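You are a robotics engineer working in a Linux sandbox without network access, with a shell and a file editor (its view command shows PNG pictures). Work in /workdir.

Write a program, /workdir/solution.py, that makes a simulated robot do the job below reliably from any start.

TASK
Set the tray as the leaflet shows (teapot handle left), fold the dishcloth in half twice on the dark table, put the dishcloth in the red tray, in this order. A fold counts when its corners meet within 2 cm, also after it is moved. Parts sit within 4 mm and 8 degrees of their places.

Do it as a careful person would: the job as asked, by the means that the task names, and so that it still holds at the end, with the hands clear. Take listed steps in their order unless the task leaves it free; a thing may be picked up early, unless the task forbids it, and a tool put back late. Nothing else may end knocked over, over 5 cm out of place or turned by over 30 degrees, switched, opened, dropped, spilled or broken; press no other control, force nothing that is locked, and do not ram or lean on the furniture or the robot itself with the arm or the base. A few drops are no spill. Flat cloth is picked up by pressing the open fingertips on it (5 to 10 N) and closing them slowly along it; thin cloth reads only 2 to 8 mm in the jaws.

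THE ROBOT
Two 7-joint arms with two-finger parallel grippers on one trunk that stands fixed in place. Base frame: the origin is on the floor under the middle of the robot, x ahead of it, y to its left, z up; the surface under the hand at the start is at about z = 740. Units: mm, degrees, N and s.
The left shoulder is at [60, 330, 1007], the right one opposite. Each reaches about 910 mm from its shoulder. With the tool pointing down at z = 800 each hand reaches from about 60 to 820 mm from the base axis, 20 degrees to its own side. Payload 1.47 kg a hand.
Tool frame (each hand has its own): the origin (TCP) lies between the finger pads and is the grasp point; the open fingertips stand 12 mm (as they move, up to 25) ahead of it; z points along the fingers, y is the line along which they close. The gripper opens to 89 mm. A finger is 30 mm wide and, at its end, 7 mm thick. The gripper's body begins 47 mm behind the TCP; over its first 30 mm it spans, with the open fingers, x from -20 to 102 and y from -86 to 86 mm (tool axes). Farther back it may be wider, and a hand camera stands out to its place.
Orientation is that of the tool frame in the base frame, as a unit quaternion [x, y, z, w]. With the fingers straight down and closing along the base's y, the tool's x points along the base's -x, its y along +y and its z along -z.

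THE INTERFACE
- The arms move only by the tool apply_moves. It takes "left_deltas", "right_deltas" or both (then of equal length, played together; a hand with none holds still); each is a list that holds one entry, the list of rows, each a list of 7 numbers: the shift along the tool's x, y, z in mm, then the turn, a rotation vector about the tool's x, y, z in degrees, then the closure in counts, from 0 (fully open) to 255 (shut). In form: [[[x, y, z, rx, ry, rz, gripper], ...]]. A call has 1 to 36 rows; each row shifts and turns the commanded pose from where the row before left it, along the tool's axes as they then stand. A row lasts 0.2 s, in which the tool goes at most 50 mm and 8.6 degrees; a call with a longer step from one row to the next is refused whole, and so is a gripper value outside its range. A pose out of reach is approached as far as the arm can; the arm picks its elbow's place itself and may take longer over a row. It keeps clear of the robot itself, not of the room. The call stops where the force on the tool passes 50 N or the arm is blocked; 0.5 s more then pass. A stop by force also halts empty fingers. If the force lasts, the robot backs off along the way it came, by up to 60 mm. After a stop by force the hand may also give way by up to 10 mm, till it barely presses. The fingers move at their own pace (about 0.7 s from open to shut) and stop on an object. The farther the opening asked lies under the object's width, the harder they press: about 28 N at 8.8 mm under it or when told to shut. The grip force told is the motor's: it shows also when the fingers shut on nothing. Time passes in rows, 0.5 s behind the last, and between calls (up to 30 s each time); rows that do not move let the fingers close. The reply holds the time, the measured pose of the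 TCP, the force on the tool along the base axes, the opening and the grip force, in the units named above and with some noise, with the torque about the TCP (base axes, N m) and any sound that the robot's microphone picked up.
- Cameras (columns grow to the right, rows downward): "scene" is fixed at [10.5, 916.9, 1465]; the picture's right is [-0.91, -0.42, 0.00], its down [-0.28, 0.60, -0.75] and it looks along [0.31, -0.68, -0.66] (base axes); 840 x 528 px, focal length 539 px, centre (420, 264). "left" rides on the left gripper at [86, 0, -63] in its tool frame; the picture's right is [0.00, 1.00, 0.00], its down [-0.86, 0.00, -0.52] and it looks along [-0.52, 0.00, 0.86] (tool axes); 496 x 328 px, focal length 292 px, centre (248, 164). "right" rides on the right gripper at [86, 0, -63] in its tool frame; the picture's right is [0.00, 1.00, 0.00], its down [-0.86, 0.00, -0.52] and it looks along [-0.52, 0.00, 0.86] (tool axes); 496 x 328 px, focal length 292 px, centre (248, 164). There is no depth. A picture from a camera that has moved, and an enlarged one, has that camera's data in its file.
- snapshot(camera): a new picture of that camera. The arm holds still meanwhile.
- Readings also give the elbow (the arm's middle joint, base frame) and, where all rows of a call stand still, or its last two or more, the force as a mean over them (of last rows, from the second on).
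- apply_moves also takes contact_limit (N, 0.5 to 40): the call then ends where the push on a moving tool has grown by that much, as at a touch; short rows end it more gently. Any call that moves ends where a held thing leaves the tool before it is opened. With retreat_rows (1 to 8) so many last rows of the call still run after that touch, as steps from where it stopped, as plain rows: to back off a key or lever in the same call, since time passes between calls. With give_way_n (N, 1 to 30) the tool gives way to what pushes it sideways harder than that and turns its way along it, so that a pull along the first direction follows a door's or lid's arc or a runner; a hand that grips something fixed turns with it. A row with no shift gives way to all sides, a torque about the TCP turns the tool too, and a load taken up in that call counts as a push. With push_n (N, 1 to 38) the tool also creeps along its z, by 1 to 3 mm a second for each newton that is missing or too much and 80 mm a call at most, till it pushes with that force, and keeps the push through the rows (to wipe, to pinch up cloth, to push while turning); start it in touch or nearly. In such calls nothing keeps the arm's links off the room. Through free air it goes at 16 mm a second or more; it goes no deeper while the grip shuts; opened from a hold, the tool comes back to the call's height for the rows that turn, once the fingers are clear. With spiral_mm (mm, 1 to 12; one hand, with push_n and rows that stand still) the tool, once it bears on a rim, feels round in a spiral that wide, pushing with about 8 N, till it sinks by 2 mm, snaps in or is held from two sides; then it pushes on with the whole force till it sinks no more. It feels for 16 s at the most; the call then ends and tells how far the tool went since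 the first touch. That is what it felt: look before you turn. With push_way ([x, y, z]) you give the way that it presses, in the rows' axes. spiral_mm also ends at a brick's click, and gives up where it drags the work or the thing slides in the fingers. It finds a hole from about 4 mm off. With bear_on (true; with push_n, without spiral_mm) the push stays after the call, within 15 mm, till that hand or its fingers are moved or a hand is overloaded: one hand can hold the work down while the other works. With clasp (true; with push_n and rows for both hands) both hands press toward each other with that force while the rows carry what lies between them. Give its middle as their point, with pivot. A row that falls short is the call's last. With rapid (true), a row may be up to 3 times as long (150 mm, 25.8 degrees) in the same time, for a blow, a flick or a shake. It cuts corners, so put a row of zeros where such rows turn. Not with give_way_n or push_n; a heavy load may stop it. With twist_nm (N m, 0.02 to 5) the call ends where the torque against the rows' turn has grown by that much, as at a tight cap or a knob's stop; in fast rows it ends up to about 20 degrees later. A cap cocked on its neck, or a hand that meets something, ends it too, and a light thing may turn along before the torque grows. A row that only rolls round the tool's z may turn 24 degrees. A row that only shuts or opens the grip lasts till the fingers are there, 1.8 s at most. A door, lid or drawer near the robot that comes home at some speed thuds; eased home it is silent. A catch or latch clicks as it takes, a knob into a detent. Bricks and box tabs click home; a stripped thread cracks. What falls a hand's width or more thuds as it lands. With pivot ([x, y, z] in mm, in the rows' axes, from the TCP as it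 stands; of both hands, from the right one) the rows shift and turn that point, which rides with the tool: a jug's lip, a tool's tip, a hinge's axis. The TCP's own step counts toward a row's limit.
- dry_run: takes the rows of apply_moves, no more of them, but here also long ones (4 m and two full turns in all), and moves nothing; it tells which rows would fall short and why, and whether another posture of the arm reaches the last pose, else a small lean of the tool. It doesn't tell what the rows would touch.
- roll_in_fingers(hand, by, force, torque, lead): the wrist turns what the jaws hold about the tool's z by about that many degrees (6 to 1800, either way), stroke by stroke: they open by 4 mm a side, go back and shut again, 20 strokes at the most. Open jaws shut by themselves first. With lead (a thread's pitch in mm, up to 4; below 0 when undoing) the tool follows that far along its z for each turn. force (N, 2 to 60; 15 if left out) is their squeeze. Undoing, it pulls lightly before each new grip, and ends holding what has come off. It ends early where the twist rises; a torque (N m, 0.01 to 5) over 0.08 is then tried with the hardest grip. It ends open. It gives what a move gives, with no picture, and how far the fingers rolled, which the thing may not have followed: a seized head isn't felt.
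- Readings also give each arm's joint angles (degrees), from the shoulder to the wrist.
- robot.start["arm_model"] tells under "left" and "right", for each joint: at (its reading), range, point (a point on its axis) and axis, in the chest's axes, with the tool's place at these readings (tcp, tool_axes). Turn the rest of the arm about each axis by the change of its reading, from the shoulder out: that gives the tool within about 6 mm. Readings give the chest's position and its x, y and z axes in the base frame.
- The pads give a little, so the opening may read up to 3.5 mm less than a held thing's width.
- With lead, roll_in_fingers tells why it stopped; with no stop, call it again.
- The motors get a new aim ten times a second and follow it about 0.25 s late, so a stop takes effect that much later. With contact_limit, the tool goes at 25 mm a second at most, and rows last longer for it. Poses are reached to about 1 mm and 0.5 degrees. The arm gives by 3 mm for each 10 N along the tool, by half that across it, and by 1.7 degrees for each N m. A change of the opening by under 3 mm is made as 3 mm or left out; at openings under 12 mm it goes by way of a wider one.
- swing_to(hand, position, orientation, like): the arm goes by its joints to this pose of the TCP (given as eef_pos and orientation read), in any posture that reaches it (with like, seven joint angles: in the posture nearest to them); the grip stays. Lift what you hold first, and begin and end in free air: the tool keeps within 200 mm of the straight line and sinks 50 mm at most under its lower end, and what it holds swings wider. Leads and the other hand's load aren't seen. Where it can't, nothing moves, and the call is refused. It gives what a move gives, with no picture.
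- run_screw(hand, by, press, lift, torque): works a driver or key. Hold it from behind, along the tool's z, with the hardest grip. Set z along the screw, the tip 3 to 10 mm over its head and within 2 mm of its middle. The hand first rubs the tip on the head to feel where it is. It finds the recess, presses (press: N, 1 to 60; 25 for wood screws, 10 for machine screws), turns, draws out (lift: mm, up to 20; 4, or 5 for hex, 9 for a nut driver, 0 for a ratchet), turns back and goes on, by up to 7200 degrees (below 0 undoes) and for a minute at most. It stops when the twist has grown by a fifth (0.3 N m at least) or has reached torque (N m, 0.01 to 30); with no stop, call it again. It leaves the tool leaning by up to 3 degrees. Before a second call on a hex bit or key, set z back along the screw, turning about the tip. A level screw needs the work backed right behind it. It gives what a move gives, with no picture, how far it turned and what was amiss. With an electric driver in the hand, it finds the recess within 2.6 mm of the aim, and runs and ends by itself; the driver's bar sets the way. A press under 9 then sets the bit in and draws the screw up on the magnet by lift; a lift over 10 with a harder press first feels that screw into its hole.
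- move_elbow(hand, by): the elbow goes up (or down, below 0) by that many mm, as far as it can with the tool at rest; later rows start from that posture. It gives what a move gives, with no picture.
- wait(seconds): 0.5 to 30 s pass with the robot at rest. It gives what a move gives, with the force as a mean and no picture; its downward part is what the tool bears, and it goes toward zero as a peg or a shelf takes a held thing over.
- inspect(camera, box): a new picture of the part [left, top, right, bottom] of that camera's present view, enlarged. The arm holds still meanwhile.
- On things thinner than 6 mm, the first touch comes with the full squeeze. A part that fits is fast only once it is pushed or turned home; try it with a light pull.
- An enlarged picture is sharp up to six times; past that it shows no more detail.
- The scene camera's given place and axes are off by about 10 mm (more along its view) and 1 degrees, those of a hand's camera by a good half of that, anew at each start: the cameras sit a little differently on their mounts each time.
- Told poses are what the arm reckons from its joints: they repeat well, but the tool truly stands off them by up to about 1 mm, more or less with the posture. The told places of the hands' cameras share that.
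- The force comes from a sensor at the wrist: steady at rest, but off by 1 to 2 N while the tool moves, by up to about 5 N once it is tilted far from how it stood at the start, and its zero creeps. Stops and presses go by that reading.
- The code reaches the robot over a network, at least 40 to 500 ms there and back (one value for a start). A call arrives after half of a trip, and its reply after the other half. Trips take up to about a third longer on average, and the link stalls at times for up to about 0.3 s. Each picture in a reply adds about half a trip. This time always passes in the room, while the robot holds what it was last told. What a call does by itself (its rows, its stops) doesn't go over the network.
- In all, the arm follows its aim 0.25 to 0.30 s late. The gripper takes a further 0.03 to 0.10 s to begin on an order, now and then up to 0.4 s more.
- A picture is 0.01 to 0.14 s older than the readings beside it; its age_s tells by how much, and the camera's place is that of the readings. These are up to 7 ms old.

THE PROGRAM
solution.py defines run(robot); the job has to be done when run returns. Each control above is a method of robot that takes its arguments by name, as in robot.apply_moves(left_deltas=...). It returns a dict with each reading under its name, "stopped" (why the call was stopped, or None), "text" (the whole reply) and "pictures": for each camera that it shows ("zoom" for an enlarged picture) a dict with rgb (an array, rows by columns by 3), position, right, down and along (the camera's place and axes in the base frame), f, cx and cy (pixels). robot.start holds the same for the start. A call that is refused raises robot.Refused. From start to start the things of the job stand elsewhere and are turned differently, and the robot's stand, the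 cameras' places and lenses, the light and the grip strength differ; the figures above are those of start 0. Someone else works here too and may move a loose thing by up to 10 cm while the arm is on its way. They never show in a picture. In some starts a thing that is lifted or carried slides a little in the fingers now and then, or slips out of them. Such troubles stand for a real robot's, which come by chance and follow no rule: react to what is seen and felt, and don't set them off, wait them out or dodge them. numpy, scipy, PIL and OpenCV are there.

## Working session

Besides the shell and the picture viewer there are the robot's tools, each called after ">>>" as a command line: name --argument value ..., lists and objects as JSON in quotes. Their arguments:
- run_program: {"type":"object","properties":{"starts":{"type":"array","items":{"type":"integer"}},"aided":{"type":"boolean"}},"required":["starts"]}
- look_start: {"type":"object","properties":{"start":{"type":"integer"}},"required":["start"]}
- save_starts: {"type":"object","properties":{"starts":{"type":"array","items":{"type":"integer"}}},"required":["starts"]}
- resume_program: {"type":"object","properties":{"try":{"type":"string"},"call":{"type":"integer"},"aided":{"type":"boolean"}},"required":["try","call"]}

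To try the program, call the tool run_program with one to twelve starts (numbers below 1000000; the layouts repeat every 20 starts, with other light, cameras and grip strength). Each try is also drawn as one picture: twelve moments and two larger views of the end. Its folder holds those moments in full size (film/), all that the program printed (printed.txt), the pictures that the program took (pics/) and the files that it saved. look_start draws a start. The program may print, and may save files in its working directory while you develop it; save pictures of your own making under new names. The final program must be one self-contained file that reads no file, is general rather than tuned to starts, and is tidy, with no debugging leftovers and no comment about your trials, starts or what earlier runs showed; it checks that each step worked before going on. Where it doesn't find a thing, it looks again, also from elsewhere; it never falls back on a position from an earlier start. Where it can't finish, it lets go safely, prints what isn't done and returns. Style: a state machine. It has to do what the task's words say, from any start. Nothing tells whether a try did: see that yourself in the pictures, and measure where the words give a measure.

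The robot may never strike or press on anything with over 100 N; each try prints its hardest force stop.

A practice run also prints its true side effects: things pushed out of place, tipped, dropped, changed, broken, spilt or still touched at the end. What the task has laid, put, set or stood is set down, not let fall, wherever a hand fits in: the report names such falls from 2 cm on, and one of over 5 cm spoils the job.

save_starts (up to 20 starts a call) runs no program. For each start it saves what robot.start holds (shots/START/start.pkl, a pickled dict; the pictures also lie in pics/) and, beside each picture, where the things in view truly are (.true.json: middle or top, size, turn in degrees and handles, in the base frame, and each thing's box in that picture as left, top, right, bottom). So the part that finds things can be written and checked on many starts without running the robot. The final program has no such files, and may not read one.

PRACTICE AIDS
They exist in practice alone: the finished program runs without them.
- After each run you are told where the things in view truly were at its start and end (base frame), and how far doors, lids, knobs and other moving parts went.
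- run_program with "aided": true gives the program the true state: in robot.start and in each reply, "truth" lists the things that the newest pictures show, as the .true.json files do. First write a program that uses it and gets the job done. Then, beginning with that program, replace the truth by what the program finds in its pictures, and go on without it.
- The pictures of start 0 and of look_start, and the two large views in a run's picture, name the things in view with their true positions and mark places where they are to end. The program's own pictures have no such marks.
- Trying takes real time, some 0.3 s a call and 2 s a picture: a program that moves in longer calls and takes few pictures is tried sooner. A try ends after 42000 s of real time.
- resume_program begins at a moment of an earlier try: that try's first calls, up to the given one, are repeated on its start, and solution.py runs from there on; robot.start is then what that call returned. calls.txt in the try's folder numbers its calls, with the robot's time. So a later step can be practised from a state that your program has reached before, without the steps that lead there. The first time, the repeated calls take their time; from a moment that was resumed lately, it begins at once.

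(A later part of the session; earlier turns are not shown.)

View /workdir/dev/m1.png

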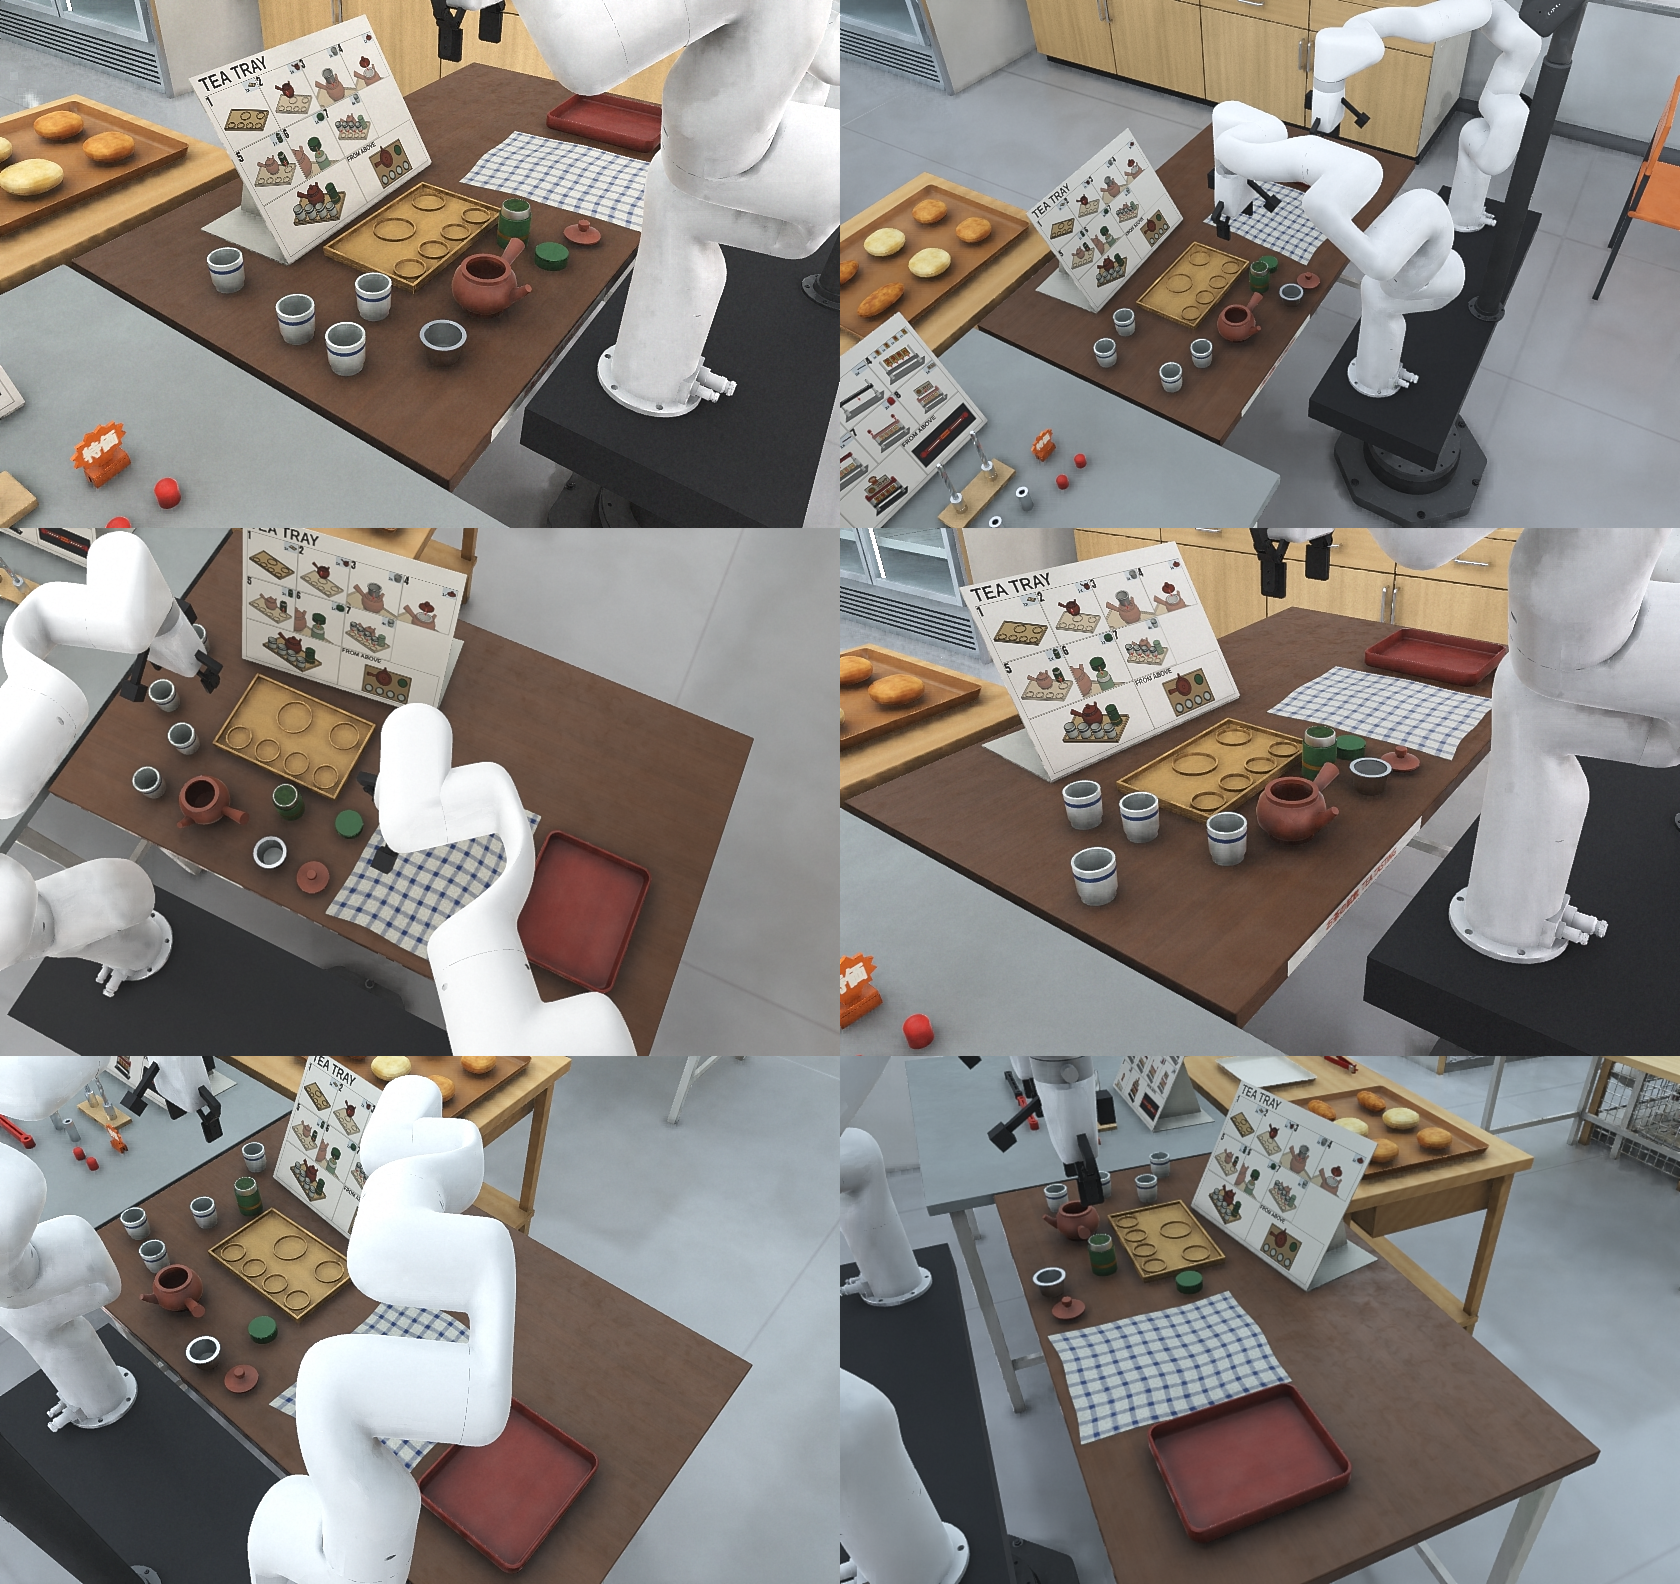

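```bash
cd /workdir; cat > dev/lib0.py <<'E'
import numpy as np, time, json, pickle
from scipy.spatial.transform import Rotation as Rot
DOWN=np.diag([-1.,1,-1])
def Rz(d): return Rot.from_euler('z',d,degrees=True).as_matrix()
def Ry(d): return Rot.from_euler('y',d,degrees=True).as_matrix()
def Rx(d): return Rot.from_euler('x',d,degrees=True).as_matrix()
class Bot:
    def __init__(s,robot):
        s.r=robot; s.last=robot.start; s.g={'left':0,'right':0}
    def pose(s,h):
        return np.array(s.last[h+'_eef_pos'],float), Rot.from_quat(s.last[h+'_orientation']).as_matrix()
    def rows(s,h,way,step=45,turn=8,p=None,R=None):
        if p is None: p,R=s.pose(h)
        out=[]
        for q,Q,*g in way:
            if g: s.g[h]=g[0]
            q=np.array(q,float); Q=R if Q is None else Q
            rv=Rot.from_matrix(R.T@Q).as_rotvec(degrees=True)
            n=int(max(1,np.ceil(np.linalg.norm(q-p)/step),np.ceil(np.linalg.norm(rv)/turn)))
            d=(q-p)/n
            for i in range(n):
                out.append([*(R.T@d).tolist(),*(rv/n).tolist(),s.g[h]])
                R=R@Rot.from_rotvec(rv/n,degrees=True).as_matrix()
            p=q
        return out
    def go(s,h,way,step=45,turn=8,**k):
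        rows=s.rows(h,way,step,turn)
        for i in range(0,len(rows),36):
            s.last=s.r.apply_moves(**{h+'_deltas':[rows[i:i+36]]},**k)
            if s.last['stopped']: print('stopped',s.last['stopped']); break
        return s.last
E
cat > dev/e1.py <<'E'
def run(robot):
    b=Bot(robot)
    r=robot.inspect(camera='scene',box=[110,40,410,260]); print(r['text'])
    r=robot.inspect(camera='scene',box=[130,70,270,160])
    r=robot.inspect(camera='scene',box=[240,60,380,150])
    r=robot.inspect(camera='scene',box=[150,125,290,215])
    r=robot.inspect(camera='scene',box=[260,115,400,205])
    r=b.go('left',[([520,225,1000],Ry(-25)@DOWN)]); print(r['text']); print(r['pictures'].keys())
    r=robot.snapshot(camera='left'); print(r['text'])
    r=robot.inspect(camera='left',box=[0,0,496,328])
    r=b.go('left',[([535,225,900],DOWN)]); print(r['text']); print(r.get('truth'))
    r=robot.snapshot(camera='left')
    r=b.go('left',[([340,283,880],DOWN)]); print(r['text'])
    r=robot.snapshot(camera='left')
    r=b.go('left',[([350,110,880],DOWN)]); print(r['text'])
    r=robot.snapshot(camera='left')
E
cat dev/lib0.py dev/e1.py > solution.py
```

```text
(no output)
```

>>> run_program --starts '[9]' --aided true

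```text
start 9: the program ran to its end; ended at 9 s after 14 calls; force stops 0; side effects: none; picture: runs/002_start9/film.png
truly, at the start (base frame, mm): clay teapot middle [340.0, 283.0, 772.0], turned -3.0 degrees; tea strainer middle [321.0, 150.0, 758.0], turned 110.0 degrees; teapot lid middle [314.0, 62.0, 756.0], turned 93.0 degrees; green tea caddy middle [405.0, 152.0, 775.0], turned 87.0 degrees; caddy lid middle [400.0, 66.0, 750.0], turned 94.0 degrees; tasting cup middle [390.0, 400.0, 765.0], turned 94.0 degrees; tasting cup middle [598.0, 442.0, 765.0], turned -101.0 degrees; tasting cup middle [514.0, 423.0, 765.0], turned -13.0 degrees; tasting cup middle [469.0, 545.0, 765.0], turned -31.0 degrees; dishcloth middle [436.0, -135.0, 741.0], its own corners [[254.0, 0.0, 741.0], [266.0, -273.0, 741.0], [609.0, -264.0, 741.0], [597.0, 9.0, 742.0]], 100% lying open; dark table top [580.0, 0.0, 740.0], turned -90.0 degrees; towel basket top [450.0, -400.0, 745.0], turned -90.0 degrees; bamboo tea tray middle [535.0, 225.0, 748.0], turned -90.0 degrees
truly, at the end (base frame, mm): clay teapot middle [340.0, 283.0, 772.0], turned -3.0 degrees; tea strainer middle [321.0, 150.0, 758.0], turned 110.0 degrees; teapot lid middle [314.0, 62.0, 756.0], turned 93.0 degrees; green tea caddy middle [405.0, 152.0, 775.0], turned 87.0 degrees; caddy lid middle [400.0, 66.0, 750.0], turned 94.0 degrees; tasting cup middle [390.0, 400.0, 765.0], turned 94.0 degrees; tasting cup middle [598.0, 442.0, 765.0], turned -101.0 degrees; tasting cup middle [514.0, 423.0, 765.0], turned -13.0 degrees; tasting cup middle [469.0, 545.0, 765.0], turned -31.0 degrees; dishcloth middle [436.0, -135.0, 741.0], its own corners [[254.0, 0.0, 741.0], [266.0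, -273.0, 741.0], [609.0, -264.0, 741.0], [597.0, 9.0, 742.0]], 100% lying open; dark table top [580.0, 0.0, 740.0], turned -90.0 degrees; towel basket top [450.0, -400.0, 745.0], turned -90.0 degrees; bamboo tea tray middle [535.0, 225.0, 748.0], turned -90.0 degrees; tea tray leaflet middle [794.0, 179.0, 873.0], turned -96.0 degrees
, 'foot_top_z': [740.0, 790.0]}, {'name': 'tasting cup', 'centre': [469.0, 545.0, 765.0], 'size': [49.0, 48.0, 50.0], 'yaw': -31.0, 'tilt': 0, 'foot_top_z': [740.0, 790.0]}, {'name': 'dishcloth', 'centre': [436.0, -135.0, 741.0], 'corners': [[254.0, 0.0, 741.0], [266.0, -273.0, 741.0], [609.0, -264.0, 741.0], [597.0, 9.0, 742.0]], 'top_z': 742.0, 'own_corners': [[254.0, 0.0, 741.0], [266.0, -273.0, 741.0], [609.0, -264.0, 741.0], [597.0, 9.0, 742.0]], 'lies_open': 1.0}, {'name': 'dark table', 'top': [580.0, 0.0, 740.0], 'size': [1190.0, 690.0], 'yaw': -90.0}, {'name': 'towel basket', 'top': [450.0, -400.0, 745.0], 'size': [190.0, 230.0], 'yaw': -90.0}, {'name': 'bamboo tea tray', 'centre': [535.0, 225.0, 748.0], 'size': [270.0, 174.0, 16.0], 'yaw': -90.0, 'tilt': 0, 'foot_top_z': [740.0, 756.0]}, {'name': 'tea tray leaflet', 'centre': [794.0, 179.0, 873.0], 'size': [420.0, 193.0, 265.0], 'yaw': -96.0, 'tilt': 0, 'foot_top_z': [740.0, 1005.0]}]
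time_s: 7.1
left_eef_pos: [339.9, 283.6, 879.4]
left_orientation: [0.0, 1.0, -0.001, 0.002]
left_force: [-0.2, 0.0, 0.1]
left_ft_torque: [0.0, -0.02, -0.01]
left_gripper_width: 88.7
left_finger_force: 0.0
left_joint angles: [65.3, -51.5, -54.9, 157.5, -44.4, 66.0, -134.6]
left_elbow: [11.1, 539.0, 1212.9]
right_eef_pos: [388.1, -51.9, 1084.6]
right_orientation: [0.0, 1.0, -0.001, 0.0]
right_force: [0.3, -0.1, 0.3]
right_ft_torque: [0.01, 0.04, 0.0]
right_gripper_width: 88.7
right_finger_force: 0.0
right_joint angles: [35.9, -9.4, 4.0, 107.7, 0.6, 81.7, -140.3]
right_elbow: [61.0, -325.1, 1305.1]
left joints allow a turn about the tool's z of: [60.0, -360.0]
chest position: [-0.1, 0.2, 1007.2]
chest axes: [[1.0, 0.0001, 0.0], [-0.0001, 1.0, 0.0], [0.0, 0.0, 1.0]]
time_s: 9.1
left_eef_pos: [349.0, 109.8, 880.6]
left_orientation: [0.001, 1.0, 0.0, -0.003]
left_force: [0.0, 0.1, 0.1]
left_ft_torque: [0.0, 0.0, -0.01]
left_gripper_width: 88.7
left_finger_force: 0.1
left_joint angles: [97.7, -25.2, -59.2, 144.8, -27.3, 52.3, -121.4]
left_elbow: [118.0, 423.0, 1283.9]
right_eef_pos: [388.3, -52.4, 1084.6]
right_orientation: [0.0, 1.0, -0.001, 0.0]
right_force: [0.0, 0.3, 0.3]
right_ft_torque: [-0.04, 0.0, 0.0]
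right_gripper_width: 88.7
right_finger_force: 0.0
right_joint angles: [35.9, -9.4, 4.0, 107.7, 0.6, 81.7, -140.3]
right_elbow: [61.0, -325.1, 1305.1]
left joints allow a turn about the tool's z of: [80.0, -320.0]
chest position: [0.0, 0.2, 1007.2]
chest axes: [[1.0, -0.0001, 0.0], [0.0001, 1.0, 0.0], [0.0, 0.0, 1.0]]
```

```bash
cd /workdir; ls -R runs/002_start9; cat runs/002_start9/calls.txt; cut -c1-250 runs/002_start9/printed.txt | head -80
```

```text
runs/002_start9:
calls.txt
film
film.png
pics
printed.txt
solution.py

runs/002_start9/film:
00_0s.png
01_0s.png
02_0s.png
03_5s.png
04_5s.png
05_5s.png
06_5s.png
07_5s.png
08_5s.png
09_9s.png
10_9s.png
11_9s.png

runs/002_start9/pics:
000_left.json
000_left.png
000_right.json
000_right.png
000_scene.json
000_scene.png
001_zoom.json
001_zoom.png
002_zoom.json
002_zoom.png
003_zoom.json
003_zoom.png
004_zoom.json
004_zoom.png
005_zoom.json
005_zoom.png
007_left.json
007_left.png
008_zoom.json
008_zoom.png
010_left.json
010_left.png
013_left.json
013_left.png
015_left.json
015_left.png
1 0.1 s inspect
2 0.4 s inspect
3 0.7 s inspect
4 0.9 s inspect
5 1.2 s inspect
6 2.9 s apply_moves
7 3.0 s snapshot
8 3.3 s inspect
9 4.9 s apply_moves
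10 5.1 s snapshot
11 7.1 s apply_moves
12 7.3 s snapshot
13 9.1 s apply_moves
14 9.2 s snapshot
2.40 times; it has an f, cx and cy of its own
time_s: 2.9
left_eef_pos: [520.1, 225.2, 999.4]
left_orientation: [-0.001, 0.977, 0.0, 0.212]
left_force: [0.3, 0.5, 0.5]
left_ft_torque: [-0.07, 0.06, -0.04]
left_gripper_width: 88.7
left_finger_force: 0.0
left_joint angles: [84.5, -35.7, -60.3, 132.9, -52.9, 53.2, -128.1]
left_elbow: [90.8, 483.9, 1260.2]
right_eef_pos: [388.2, -52.1, 1084.6]
right_orientation: [0.0, 1.0, -0.001, 0.0]
right_force: [0.2, 0.0, 0.1]
right_ft_torque: [0.0, 0.02, 0.0]
right_gripper_width: 88.7
right_finger_force: 0.1
right_joint angles: [35.9, -9.4, 4.0, 107.7, 0.6, 81.7, -140.3]
right_elbow: [61.0, -325.1, 1305.1]
left joints allow a turn about the tool's z of: [50.0, -330.0]
chest position: [0.1, 0.2, 1007.2]
chest axes: [[1.0, 0.0, -0.0001], [0.0, 1.0, 0.0], [0.0001, 0.0, 1.0]]
dict_keys([])
taken
time_s: 4.9
left_eef_pos: [536.3, 223.5, 900.8]
left_orientation: [0.001, 1.0, 0.001, 0.004]
left_force: [0.1, -0.1, 0.2]
left_ft_torque: [0.01, 0.0, -0.01]
left_gripper_width: 88.7
left_finger_force: 0.0
left_joint angles: [120.4, -33.1, -98.4, 117.4, -37.9, 62.6, -140.3]
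left_elbow: [189.1, 447.0, 1247.8]
right_eef_pos: [388.1, -52.2, 1084.7]
right_orientation: [0.0, 1.0, -0.001, 0.001]
right_force: [-0.1, 0.0, -0.1]
right_ft_torque: [-0.01, 0.0, 0.0]
right_gripper_width: 88.7
right_finger_force: 0.0
right_joint angles: [35.9, -9.4, 4.0, 107.7, 0.6, 81.7, -140.3]
right_elbow: [61.0, -325.1, 1305.1]
left joints allow a turn about the tool's z of: [50.0, -340.0]
chest position: [-0.1, 0.1, 1007.2]
chest axes: [[1.0, -0.0001, 0.0001], [0.0001, 1.0, 0.0], [-0.0001, 0.0, 1.0]]
[{'name': 'clay teapot', 'centre': [340.0, 283.0, 772.0], 'size': [117.0, 141.0, 64.0], 'yaw': -3.0, 'tilt': 0, 'foot_top_z': [740.0, 804.0]}, {'name': 'tea strainer', 'centre': [321.0, 150.0, 758.0], 'size': [59.0, 59.0, 36.0], 'yaw': 110.0, 'tilt':
time_s: 7.1
left_eef_pos: [339.9, 283.6, 879.4]
left_orientation: [0.0, 1.0, -0.001, 0.002]
left_force: [-0.2, 0.0, 0.1]
left_ft_torque: [0.0, -0.02, -0.01]
left_gripper_width: 88.7
left_finger_force: 0.0
left_joint angles: [65.3, -51.5, -54.9, 157.5, -44.4, 66.0, -134.6]
left_elbow: [11.1, 539.0, 1212.9]
right_eef_pos: [388.1, -51.9, 1084.6]
right_orientation: [0.0, 1.0, -0.001, 0.0]
right_force: [0.3, -0.1, 0.3]
right_ft_torque: [0.01, 0.04, 0.0]
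right_gripper_width: 88.7
right_finger_force: 0.0
right_joint angles: [35.9, -9.4, 4.0, 107.7, 0.6, 81.7, -140.3]
right_elbow: [61.0, -325.1, 1305.1]
left joints allow a turn about the tool's z of: [60.0, -360.0]
chest position: [-0.1, 0.2, 1007.2]
chest axes: [[1.0, 0.0001, 0.0], [-0.0001, 1.0, 0.0], [0.0, 0.0, 1.0]]
time_s: 9.1
left_eef_pos: [349.0, 109.8, 880.6]
left_orientation: [0.001, 1.0, 0.0, -0.003]
left_force: [0.0, 0.1, 0.1]
left_ft_torque: [0.0, 0.0, -0.01]
left_gripper_width: 88.7
left_finger_force: 0.1
left_joint angles: [97.7, -25.2, -59.2, 144.8, -27.3, 52.3, -121.4]
left_elbow: [118.0, 423.0, 1283.9]
right_eef_pos: [388.3, -52.4, 1084.6]
right_orientation: [0.0, 1.0, -0.001, 0.0]
right_force: [0.0, 0.3, 0.3]
right_ft_torque: [-0.04, 0.0, 0.0]
right_gripper_width: 88.7
right_finger_force: 0.0
right_joint angles: [35.9, -9.4, 4.0, 107.7, 0.6, 81.7, -140.3]
```

View /workdir/runs/002_start9/pics/001_zoom.png

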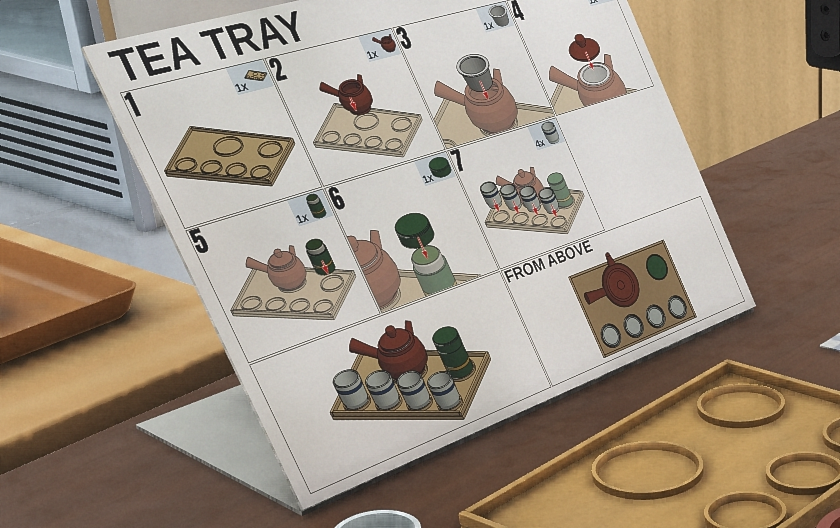

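```bash
cd /workdir; python3 - <<'E'
import cv2,numpy as np
d='runs/002_start9/pics/'
ims=[cv2.imread(d+f'00{i}_zoom.png') for i in (2,3,4,5)]
print([i.shape for i in ims])
cv2.imwrite('dev/a.png',np.vstack([np.hstack(ims[:2]),np.hstack(ims[2:])]))
ims=[cv2.resize(cv2.imread(d+f'{i:03d}_left.png'),None,fx=1.6,fy=1.6,interpolation=cv2.INTER_CUBIC) for i in (7,10,13,15)]
cv2.imwrite('dev/b.png',np.vstack([np.hstack(ims[:2]),np.hstack(ims[2:])]))
print(cv2.imread(d+'008_zoom.png').shape)
E
cat runs/002_start9/pics/008_zoom.json
```

```text
[(528, 840, 3), (528, 840, 3), (528, 840, 3), (528, 840, 3)]
(328, 496, 3)
{"position": [415.2, 225.2, 1019.4], "right": [-0.0013, 1.0, -0.0003], "down": [0.5587, 0.001, 0.8295], "along": [0.8295, 0.0009, -0.5587], "f": 292.1, "cx": 248.0, "cy": 164.0, "age_s": 0.031}
```

View /workdir/dev/a.png

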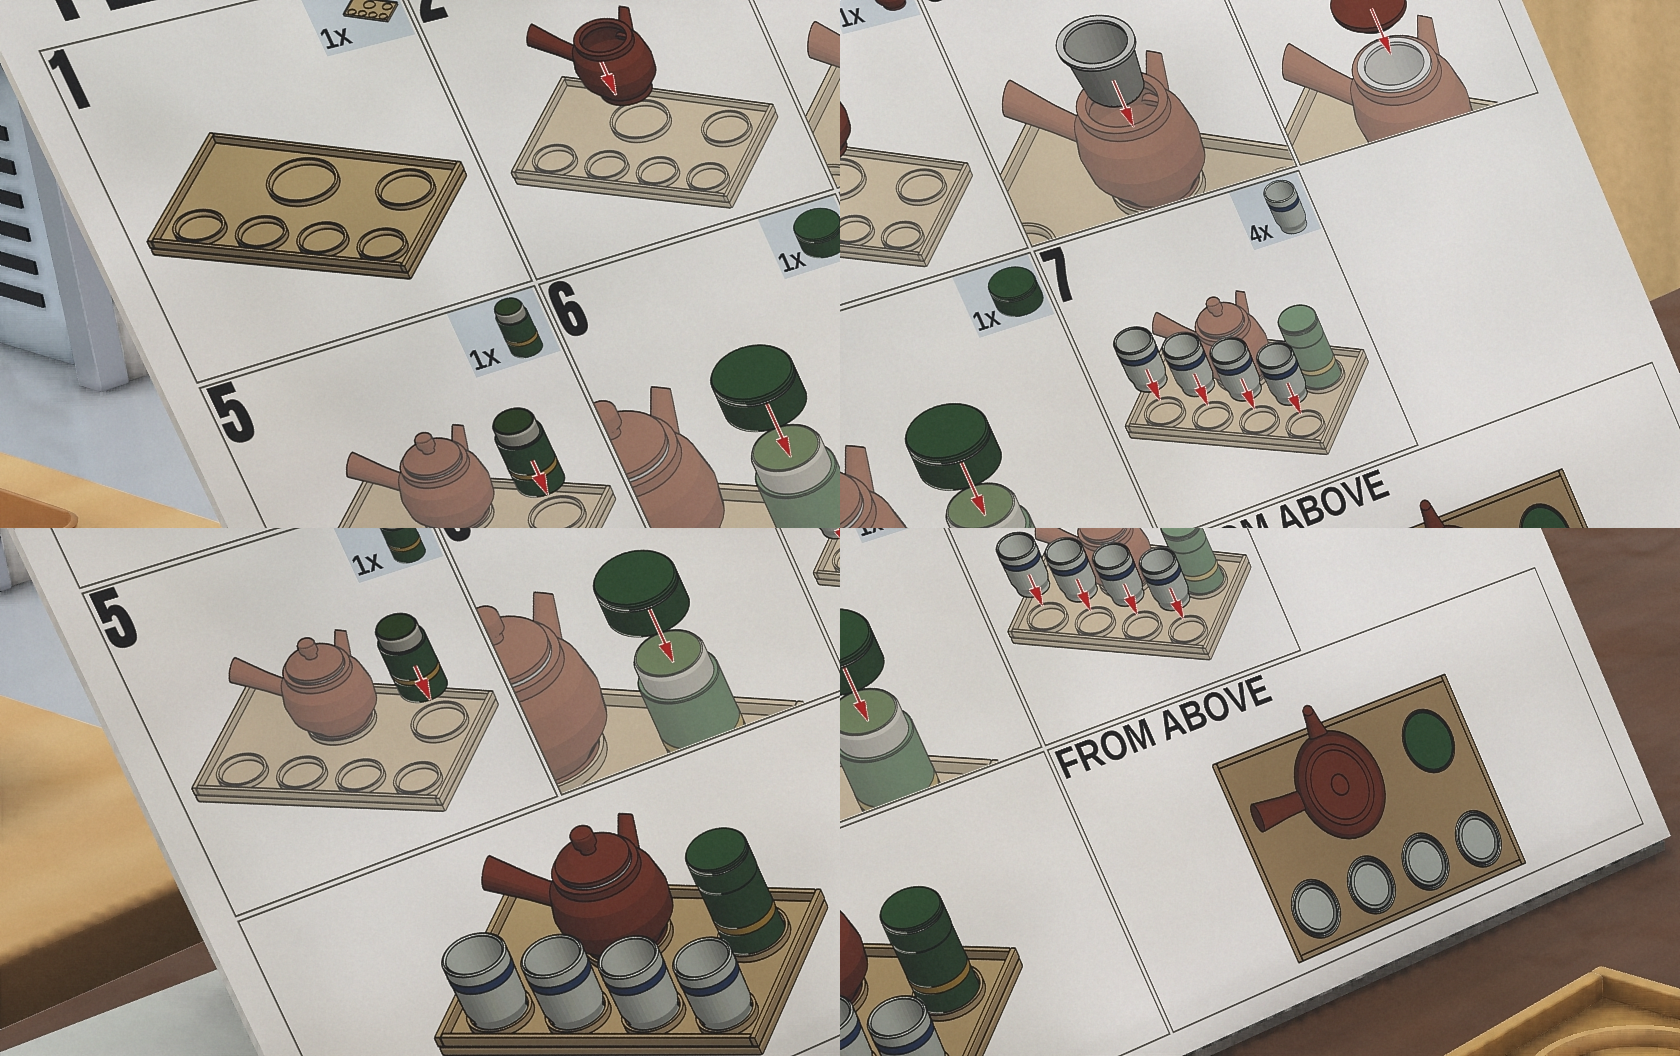

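View /workdir/dev/b.png

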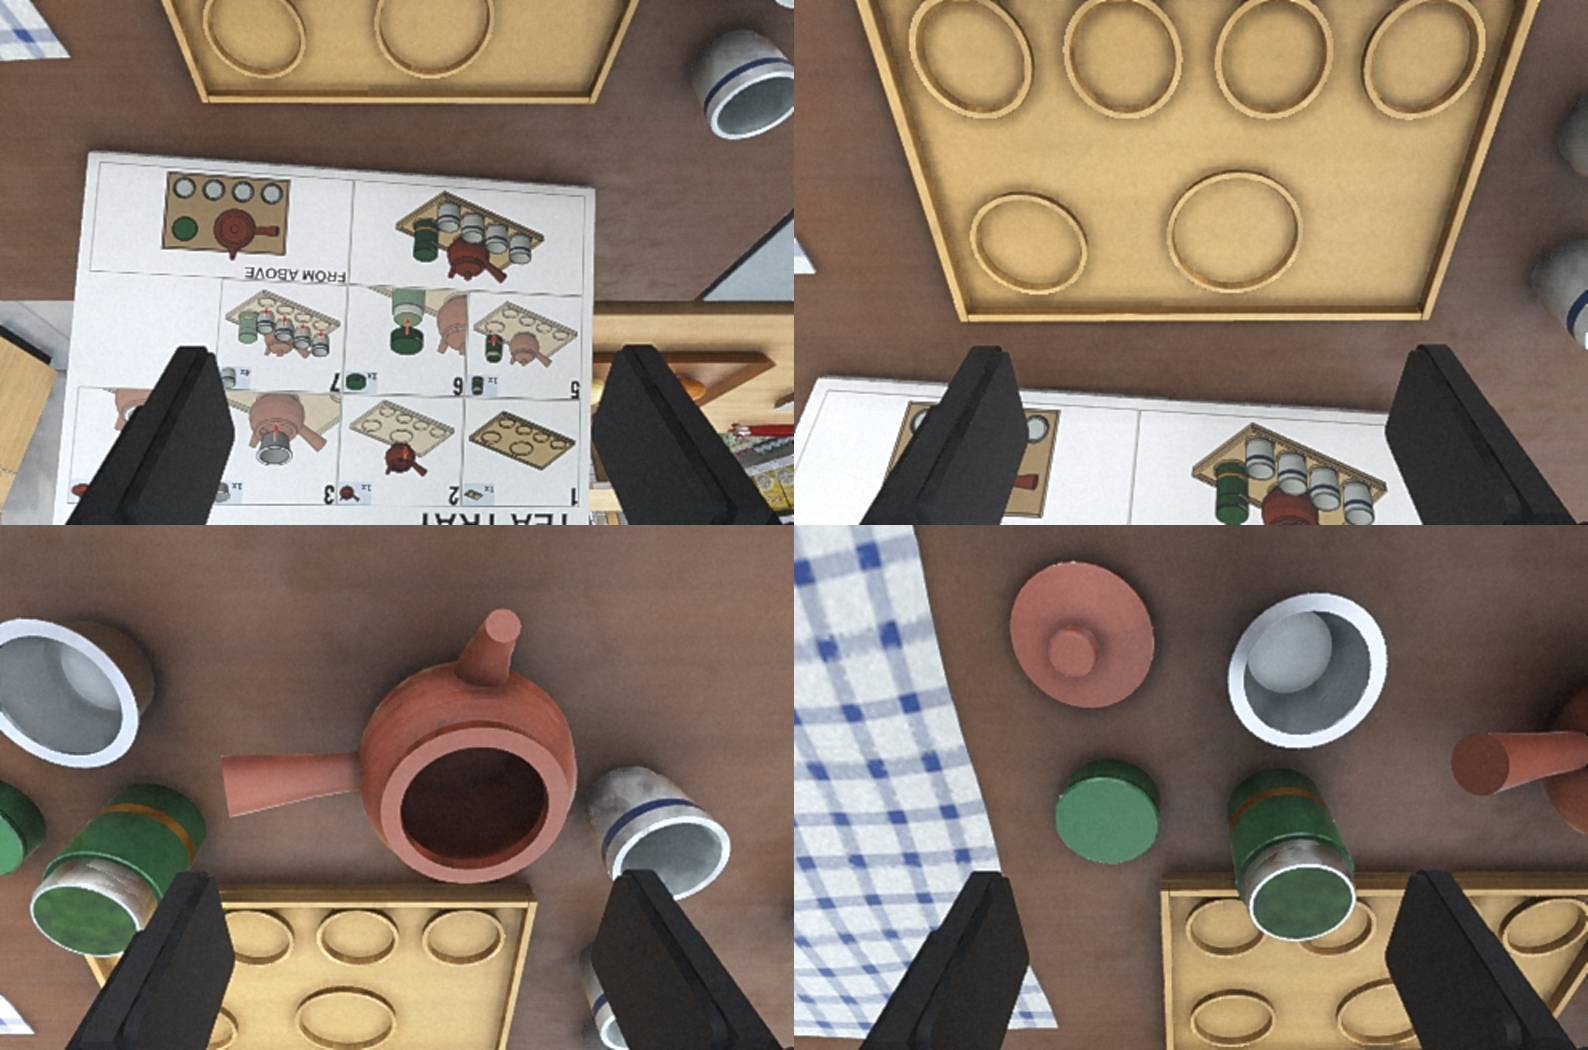

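```bash
cd /workdir; cat > dev/e2.py <<'E'
def brief(r,h='left'):
    return f"t={r['time_s']} p={r[h+'_eef_pos']} q={r[h+'_orientation']} F={r[h+'_force']} w={r[h+'_gripper_width']} ff={r[h+'_finger_force']} st={r['stopped']}"
def zoom_scene(b,P,w=70):
    c=b.r.start['pictures']['scene']; d=np.array(P)-c['position']
    u=c['cx']+c['f']*d@c['right']/(d@c['along']); v=c['cy']+c['f']*d@c['down']/(d@c['along'])
    return b.r.inspect(camera='scene',box=[int(u-w),int(v-w*.63),int(u+w),int(v+w*.63)])
def run(robot):
    b=Bot(robot); h='left'
    tgt=np.array([600,540,900.])
    r=b.go(h,[(tgt,DOWN)]); print(brief(r))
    for i in range(3):
        b.last=robot.apply_moves(left_deltas=[[[0,0,0,0,0,0,0]]]); print('zero',brief(b.last))
    for i in range(4):
        r=b.go(h,[(tgt,DOWN)]); print('corr',brief(r))
    for i in range(6):
        b.last=robot.apply_moves(left_deltas=[[[0.3,0,0,0,0,0,0]]]); print('0.3',brief(b.last))
    print(robot.dry_run(left_deltas=[[[400,-250,100,0,0,0,0],[50,0,0,0,0,0,0],[50,0,0,0,0,0,0],[0,0,0,0,0,170,0]]]))
    for g in (0,50,100,150,200,230,255):
        b.go(h,[([600,540,775],DOWN,g)])
        b.last=robot.apply_moves(left_deltas=[[[0,0,0,0,0,0,g]]*3])
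        print('g',g,brief(b.last))
        r=b.go(h,[([600,540,745],DOWN)],step=2,contact_limit=3); print('  touch',brief(r))
        r=robot.wait(seconds=0.5); print('  wait',brief(r)); b.last=r
        if g in (0,100,200): zoom_scene(b,[600,540,830],150)
        if g in (0,100,255): robot.snapshot(camera='left')
        b.go(h,[([600,540,775],DOWN)])
    print(r['text'])
    b.go(h,[([600,540,800],Rz(-70)@DOWN,100)])
    zoom_scene(b,[600,540,880],170)
    b.go(h,[([600,540,950],DOWN,0)])
    # views for geometry
    def view(P,yaw,tilt,dist):
        R=Rz(yaw)@Ry(tilt)@DOWN
        al=R@np.array([-.5175,0,.8557]); c=np.array(P)-al*dist
        p=c-R@np.array([86,0,-63.])
        r=b.go(h,[(p,R)]); print('view',p.round(),brief(r))
        robot.snapshot(camera='left')
    view([535,225,750],0,25,330)
    view([535,225,750],-60,15,330)
    view([535,225,750],-120,15,330)
    view([535,225,750],-180,20,330)
    for yaw in (-180,-120,-60):
        view([350,280,770],yaw,0,230)
        view([360,110,770],yaw,0,240)
    view([360,110,770],-90,30,240)
    view([350,280,770],-90,30,240)
    view([450,420,770],-90,30,240)
    view([450,420,770],-30,0,240)
E
cat dev/lib0.py dev/e2.py > solution.py
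```

```text
(no output)
```

>>> run_program --starts '[9]'

```text
start 9: the program crashed; ended at 70 s after 58 calls; force stops 0; side effects: none; picture: runs/003_start9/film.png
truly, at the start (base frame, mm): clay teapot middle [340.0, 283.0, 772.0], turned -3.0 degrees; tea strainer middle [321.0, 150.0, 758.0], turned 110.0 degrees; teapot lid middle [314.0, 62.0, 756.0], turned 93.0 degrees; green tea caddy middle [405.0, 152.0, 775.0], turned 87.0 degrees; caddy lid middle [400.0, 66.0, 750.0], turned 94.0 degrees; tasting cup middle [390.0, 400.0, 765.0], turned 94.0 degrees; tasting cup middle [598.0, 442.0, 765.0], turned -101.0 degrees; tasting cup middle [514.0, 423.0, 765.0], turned -13.0 degrees; tasting cup middle [469.0, 545.0, 765.0], turned -31.0 degrees; dishcloth middle [436.0, -135.0, 741.0], its own corners [[254.0, 0.0, 741.0], [266.0, -273.0, 741.0], [609.0, -264.0, 741.0], [597.0, 9.0, 742.0]], 100% lying open; dark table top [580.0, 0.0, 740.0], turned -90.0 degrees; towel basket top [450.0, -400.0, 745.0], turned -90.0 degrees; bamboo tea tray middle [535.0, 225.0, 748.0], turned -90.0 degrees
truly, at the end (base frame, mm): clay teapot middle [340.0, 283.0, 772.0], turned -3.0 degrees; tea strainer middle [321.0, 150.0, 758.0], turned 110.0 degrees; teapot lid middle [314.0, 62.0, 756.0], turned 93.0 degrees; green tea caddy middle [405.0, 152.0, 775.0], turned 87.0 degrees; caddy lid middle [400.0, 66.0, 750.0], turned 94.0 degrees; tasting cup middle [390.0, 400.0, 765.0], turned 94.0 degrees; tasting cup middle [598.0, 442.0, 765.0], turned -101.0 degrees; tasting cup middle [514.0, 423.0, 765.0], turned -13.0 degrees; tasting cup middle [469.0, 545.0, 765.0], turned -31.0 degrees; dishcloth middle [436.0, -135.0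, 741.0], its own corners [[254.0, 0.0, 741.0], [266.0, -273.0, 741.0], [609.0, -264.0, 741.0], [597.0, 9.0, 742.0]], 100% lying open; dark table top [580.0, 0.0, 740.0], turned -90.0 degrees; towel basket top [450.0, -400.0, 745.0], turned -90.0 degrees; orange offer flag middle [530.0, 800.0, 773.0], turned -90.0 degrees; red end cap middle [450.0, 785.0, 753.0], turned 90.0 degrees; bamboo tea tray middle [535.0, 225.0, 748.0], turned -90.0 degrees; tea tray leaflet middle [794.0, 179.0, 873.0], turned -96.0 degrees
n row 7 (left hand): the force on the tool changed by as much as was asked; the commanded pose now lies on the row's line, as far along as the tool got
  wait t=59.8 p=[600.2, 540.1, 765.5] q=[0.0, 1.0, -0.001, -0.001] F=[0.4, -0.1, 0.1] w=8.1 ff=0.0 st=None
g 255 t=63.6 p=[599.9, 540.1, 774.6] q=[0.0, 1.0, 0.002, 0.003] F=[0.0, 0.1, 0.3] w=0.0 ff=22.4 st=None
stopped stopped in row 7 (left hand): the force on the tool changed by as much as was asked; the commanded pose now lies on the row's line, as far along as the tool got
  touch t=65.7 p=[600.0, 540.0, 764.8] q=[0.0, 1.0, 0.002, 0.002] F=[0.3, -0.3, 0.5] w=0.0 ff=22.4 st=stopped in row 7 (left hand): the force on the tool changed by as much as was asked; the commanded pose now lies on the row's line, as far along as the tool got
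  wait t=67.0 p=[599.9, 540.1, 764.8] q=[0.0, 1.0, 0.002, 0.003] F=[0.1, -0.2, 0.2] w=0.0 ff=22.1 st=None
time_s: 67.0
left_eef_pos: [599.9, 540.1, 764.8]
left_orientation: [0.0, 1.0, 0.002, 0.003]
left_force: [0.1, -0.2, 0.2]
left_mean force: [0.22, -0.17, 0.39]
left_ft_torque: [0.01, 0.03, -0.02]
left_gripper_width: 0.0
left_finger_force: 22.1
left_joint angles: [107.6, -65.4, -111.3, 97.0, -66.5, 67.6, -164.7]
left_elbow: [189.1, 577.0, 1112.0]
right_eef_pos: [388.2, -52.1, 1084.6]
right_orientation: [0.0, 1.0, -0.001, 0.0]
right_force: [0.0, 0.0, 0.2]
right_mean force: [0.08, -0.02, 0.21]
right_ft_torque: [-0.01, 0.0, 0.01]
right_gripper_width: 88.7
right_finger_force: 0.2
right_joint angles: [35.9, -9.4, 4.0, 107.7, 0.6, 81.7, -140.3]
right_elbow: [61.0, -325.1, 1305.1]
chest position: [0.0, 0.2, 1007.2]
chest axes: [[1.0, 0.0, 0.0], [0.0, 1.0, 0.0], [0.0, 0.0, 1.0]]
Traceback (most recent call last):
  File "solution.py", line 60, in run
    zoom_scene(b,[600,540,880],170)
    ~~~~~~~~~~^^^^^^^^^^^^^^^^^^^^^
  File "solution.py", line 37, in zoom_scene
    return b.r.inspect(camera='scene',box=[int(u-w),int(v-w*.63),int(u+w),int(v+w*.63)])
           ~~~~~~~~~~~^^^^^^^^^^^^^^^^^^^^^^^^^^^^^^^^^^^^^^^^^^^^^^^^^^^^^^^^^^^^^^^^^^
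Refused: -9 is not a number from 0 to 840
```

```bash
cd /workdir; grep -v '^stopped' runs/003_start9/printed.txt | head -42 | sed 's/st=stopped.*/STOP/' | cut -c1-900; ls runs/003_start9/pics/*.png; python3 - <<'E'
import cv2,numpy as np,glob
f=sorted(glob.glob('runs/003_start9/pics/*zoom.png'))
ims=[cv2.imread(i) for i in f]
l=[cv2.imread(i) for i in sorted(glob.glob('runs/003_start9/pics/*left.png'))[1:]]
a=np.hstack([i[:,150:700] for i in ims]); b=np.hstack(l)
cv2.imwrite('dev/a.png',np.vstack([a,np.pad(b,((0,0),(0,a.shape[1]-b.shape[1]),(0,0)))]))
E
```

```text
t=2.5 p=[599.9, 539.8, 899.2] q=[0.002, 1.0, -0.002, -0.003] F=[0.0, 0.0, 0.4] w=88.7 ff=0.0 st=None
zero t=3.4 p=[600.0, 539.5, 899.2] q=[0.001, 1.0, -0.001, -0.002] F=[0.1, -0.1, 0.0] w=88.7 ff=0.1 st=None
zero t=4.3 p=[600.0, 539.5, 899.2] q=[0.001, 1.0, -0.001, -0.002] F=[0.0, -0.1, 0.1] w=88.7 ff=0.0 st=None
zero t=5.3 p=[600.0, 539.5, 899.2] q=[0.001, 1.0, -0.001, -0.002] F=[0.1, 0.0, 0.0] w=88.7 ff=0.1 st=None
corr t=6.2 p=[600.0, 539.2, 900.3] q=[0.001, 1.0, 0.002, 0.002] F=[0.2, -0.1, 0.1] w=88.7 ff=0.1 st=None
corr t=7.1 p=[600.1, 540.6, 900.0] q=[-0.004, 1.0, -0.001, -0.002] F=[0.0, -0.1, -0.1] w=88.7 ff=0.0 st=None
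corr t=8.0 p=[600.2, 540.6, 900.2] q=[0.001, 1.0, -0.001, -0.002] F=[-0.1, -0.2, 0.1] w=88.7 ff=0.1 st=None
corr t=9.0 p=[599.8, 539.3, 900.1] q=[0.001, 1.0, 0.002, 0.002] F=[-0.1, -0.2, 0.2] w=88.7 ff=0.0 st=None
0.3 t=9.9 p=[599.8, 539.3, 900.0] q=[0.001, 1.0, 0.002, 0.002] F=[0.2, -0.1, 0.1] w=88.7 ff=0.0 st=None
0.3 t=10.8 p=[599.8, 539.3, 900.0] q=[0.001, 1.0, 0.002, 0.002] F=[0.1, -0.1, 0.0] w=88.7 ff=0.1 st=None
0.3 t=11.7 p=[598.2, 539.4, 900.0] q=[0.001, 1.0, 0.002, 0.002] F=[0.1, -0.2, 0.0] w=88.7 ff=0.2 st=None
0.3 t=12.7 p=[598.2, 539.6, 899.9] q=[0.001, 1.0, 0.002, 0.002] F=[0.1, -0.1, -0.1] w=88.7 ff=0.0 st=None
0.3 t=13.6 p=[598.2, 539.6, 899.9] q=[0.001, 1.0, 0.002, 0.002] F=[0.0, -0.1, 0.1] w=88.7 ff=0.1 st=None
0.3 t=14.5 p=[598.2, 539.6, 899.9] q=[0.001, 1.0, 0.002, 0.002] F=[0.0, -0.1, -0.1] w=88.7 ff=0.1 st=None
{'stopped': None, 'text': "left hand would fall short: row 1, 2, 3, 4 (row 1: the arm would meet the robot's body; short by 41.0 mm and 0.0 degrees; no clear posture reaches the last pose from here)", 'left hand would fall short': "row 1, 2, 3, 4 (row 1: the arm would meet the robot's body; short by 41.0 mm and 0.0 degrees; no clear posture reaches the last pose from here)", 'pictures': {}}
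g 0 t=18.9 p=[600.2, 539.7, 774.5] q=[0.0, 1.0, -0.001, 0.002] F=[0.0, -0.2, 0.1] w=88.7 ff=0.1 st=None
  touch t=22.4 p=[600.2, 539.6, 752.7] q=[0.0, 1.0, -0.001, 0.001] F=[0.1, -0.3, 0.4] w=88.7 ff=0.0 STOP
  wait t=23.6 p=[600.2, 539.6, 752.7] q=[0.0, 1.0, -0.001, 0.002] F=[0.4, 0.1, 0.4] w=88.7 ff=0.6 st=None
g 50 t=27.6 p=[599.4, 540.1, 774.9] q=[0.0, 1.0, 0.002, -0.001] F=[0.1, 0.0, 0.0] w=71.9 ff=0.1 st=None
  touch t=30.3 p=[599.5, 540.4, 758.7] q=[0.0, 1.0, -0.001, 0.002] F=[-0.2, -0.3, 0.5] w=71.9 ff=0.1 STOP
  wait t=31.5 p=[599.5, 540.4, 758.8] q=[0.0, 1.0, -0.001, 0.002] F=[-0.1, -0.2, 0.6] w=71.9 ff=0.0 st=None
g 100 t=34.7 p=[600.7, 540.1, 775.7] q=[0.0, 1.0, 0.0, -0.004] F=[0.2, 0.0, 0.2] w=53.9 ff=0.0 st=None
  touch t=37.3 p=[601.0, 539.8, 762.7] q=[0.0, 1.0, 0.002, -0.001] F=[0.1, -0.2, 0.7] w=53.9 ff=0.1 STOP
  wait t=38.5 p=[601.1, 539.9, 762.8] q=[0.0, 1.0, 0.003, -0.001] F=[0.1, -0.2, 0.3] w=53.9 ff=0.2 st=None
g 150 t=42.1 p=[600.1, 540.5, 774.7] q=[0.0, 1.0, -0.001, 0.002] F=[0.3, 0.1, 0.1] w=36.9 ff=0.1 st=None
  touch t=44.3 p=[600.5, 540.1, 764.8] q=[0.0, 1.0, -0.001, -0.001] F=[0.2, -0.2, 0.4] w=36.9 ff=0.0 STOP
  wait t=45.5 p=[600.5, 540.3, 764.8] q=[0.0, 1.0, -0.001, -0.001] F=[0.0, -0.2, 0.3] w=36.9 ff=0.0 st=None
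g 200 t=49.2 p=[599.6, 540.2, 775.2] q=[0.0, 1.0, -0.001, -0.001] F=[0.1, 0.0, 0.0] w=18.9 ff=0.0 st=None
  touch t=51.2 p=[600.2, 539.7, 765.7] q=[0.0, 1.0, -0.001, -0.001] F=[0.0, 0.1, 0.4] w=18.9 ff=0.0 STOP
  wait t=52.4 p=[600.2, 539.7, 765.7] q=[0.0, 1.0, -0.001, -0.001] F=[0.2, -0.1, 0.1] w=18.9 ff=0.1 st=None
g 230 t=56.5 p=[600.0, 540.1, 775.6] q=[0.0, 1.0, -0.001, -0.001] F=[0.1, -0.2, 0.1] w=8.1 ff=0.0 st=None
  touch t=58.6 p=[600.1, 540.0, 765.5] q=[0.0, 1.0, -0.001, -0.001] F=[0.2, -0.2, 0.3] w=8.1 ff=0.1 STOP
  wait t=59.8 p=[600.2, 540.1, 765.5] q=[0.0, 1.0, -0.001, -0.001] F=[0.4, -0.1, 0.1] w=8.1 ff=0.0 st=None
g 255 t=63.6 p=[599.9, 540.1, 774.6] q=[0.0, 1.0, 0.002, 0.003] F=[0.0, 0.1, 0.3] w=0.0 ff=22.4 st=None
  touch t=65.7 p=[600.0, 540.0, 764.8] q=[0.0, 1.0, 0.002, 0.002] F=[0.3, -0.3, 0.5] w=0.0 ff=22.4 STOP
  wait t=67.0 p=[599.9, 540.1, 764.8] q=[0.0, 1.0, 0.002, 0.003] F=[0.1, -0.2, 0.2] w=0.0 ff=22.1 st=None
time_s: 67.0
left_eef_pos: [599.9, 540.1, 764.8]
left_orientation: [0.0, 1.0, 0.002, 0.003]
left_force: [0.1, -0.2, 0.2]
left_mean force: [0.22, -0.17, 0.39]
left_ft_torque: [0.01, 0.03, -0.02]
runs/003_start9/pics/000_left.png
runs/003_start9/pics/000_right.png
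runs/003_start9/pics/000_scene.png
runs/003_start9/pics/024_zoom.png
runs/003_start9/pics/025_left.png
runs/003_start9/pics/039_zoom.png
runs/003_start9/pics/040_left.png
runs/003_start9/pics/053_zoom.png
runs/003_start9/pics/066_left.png
```

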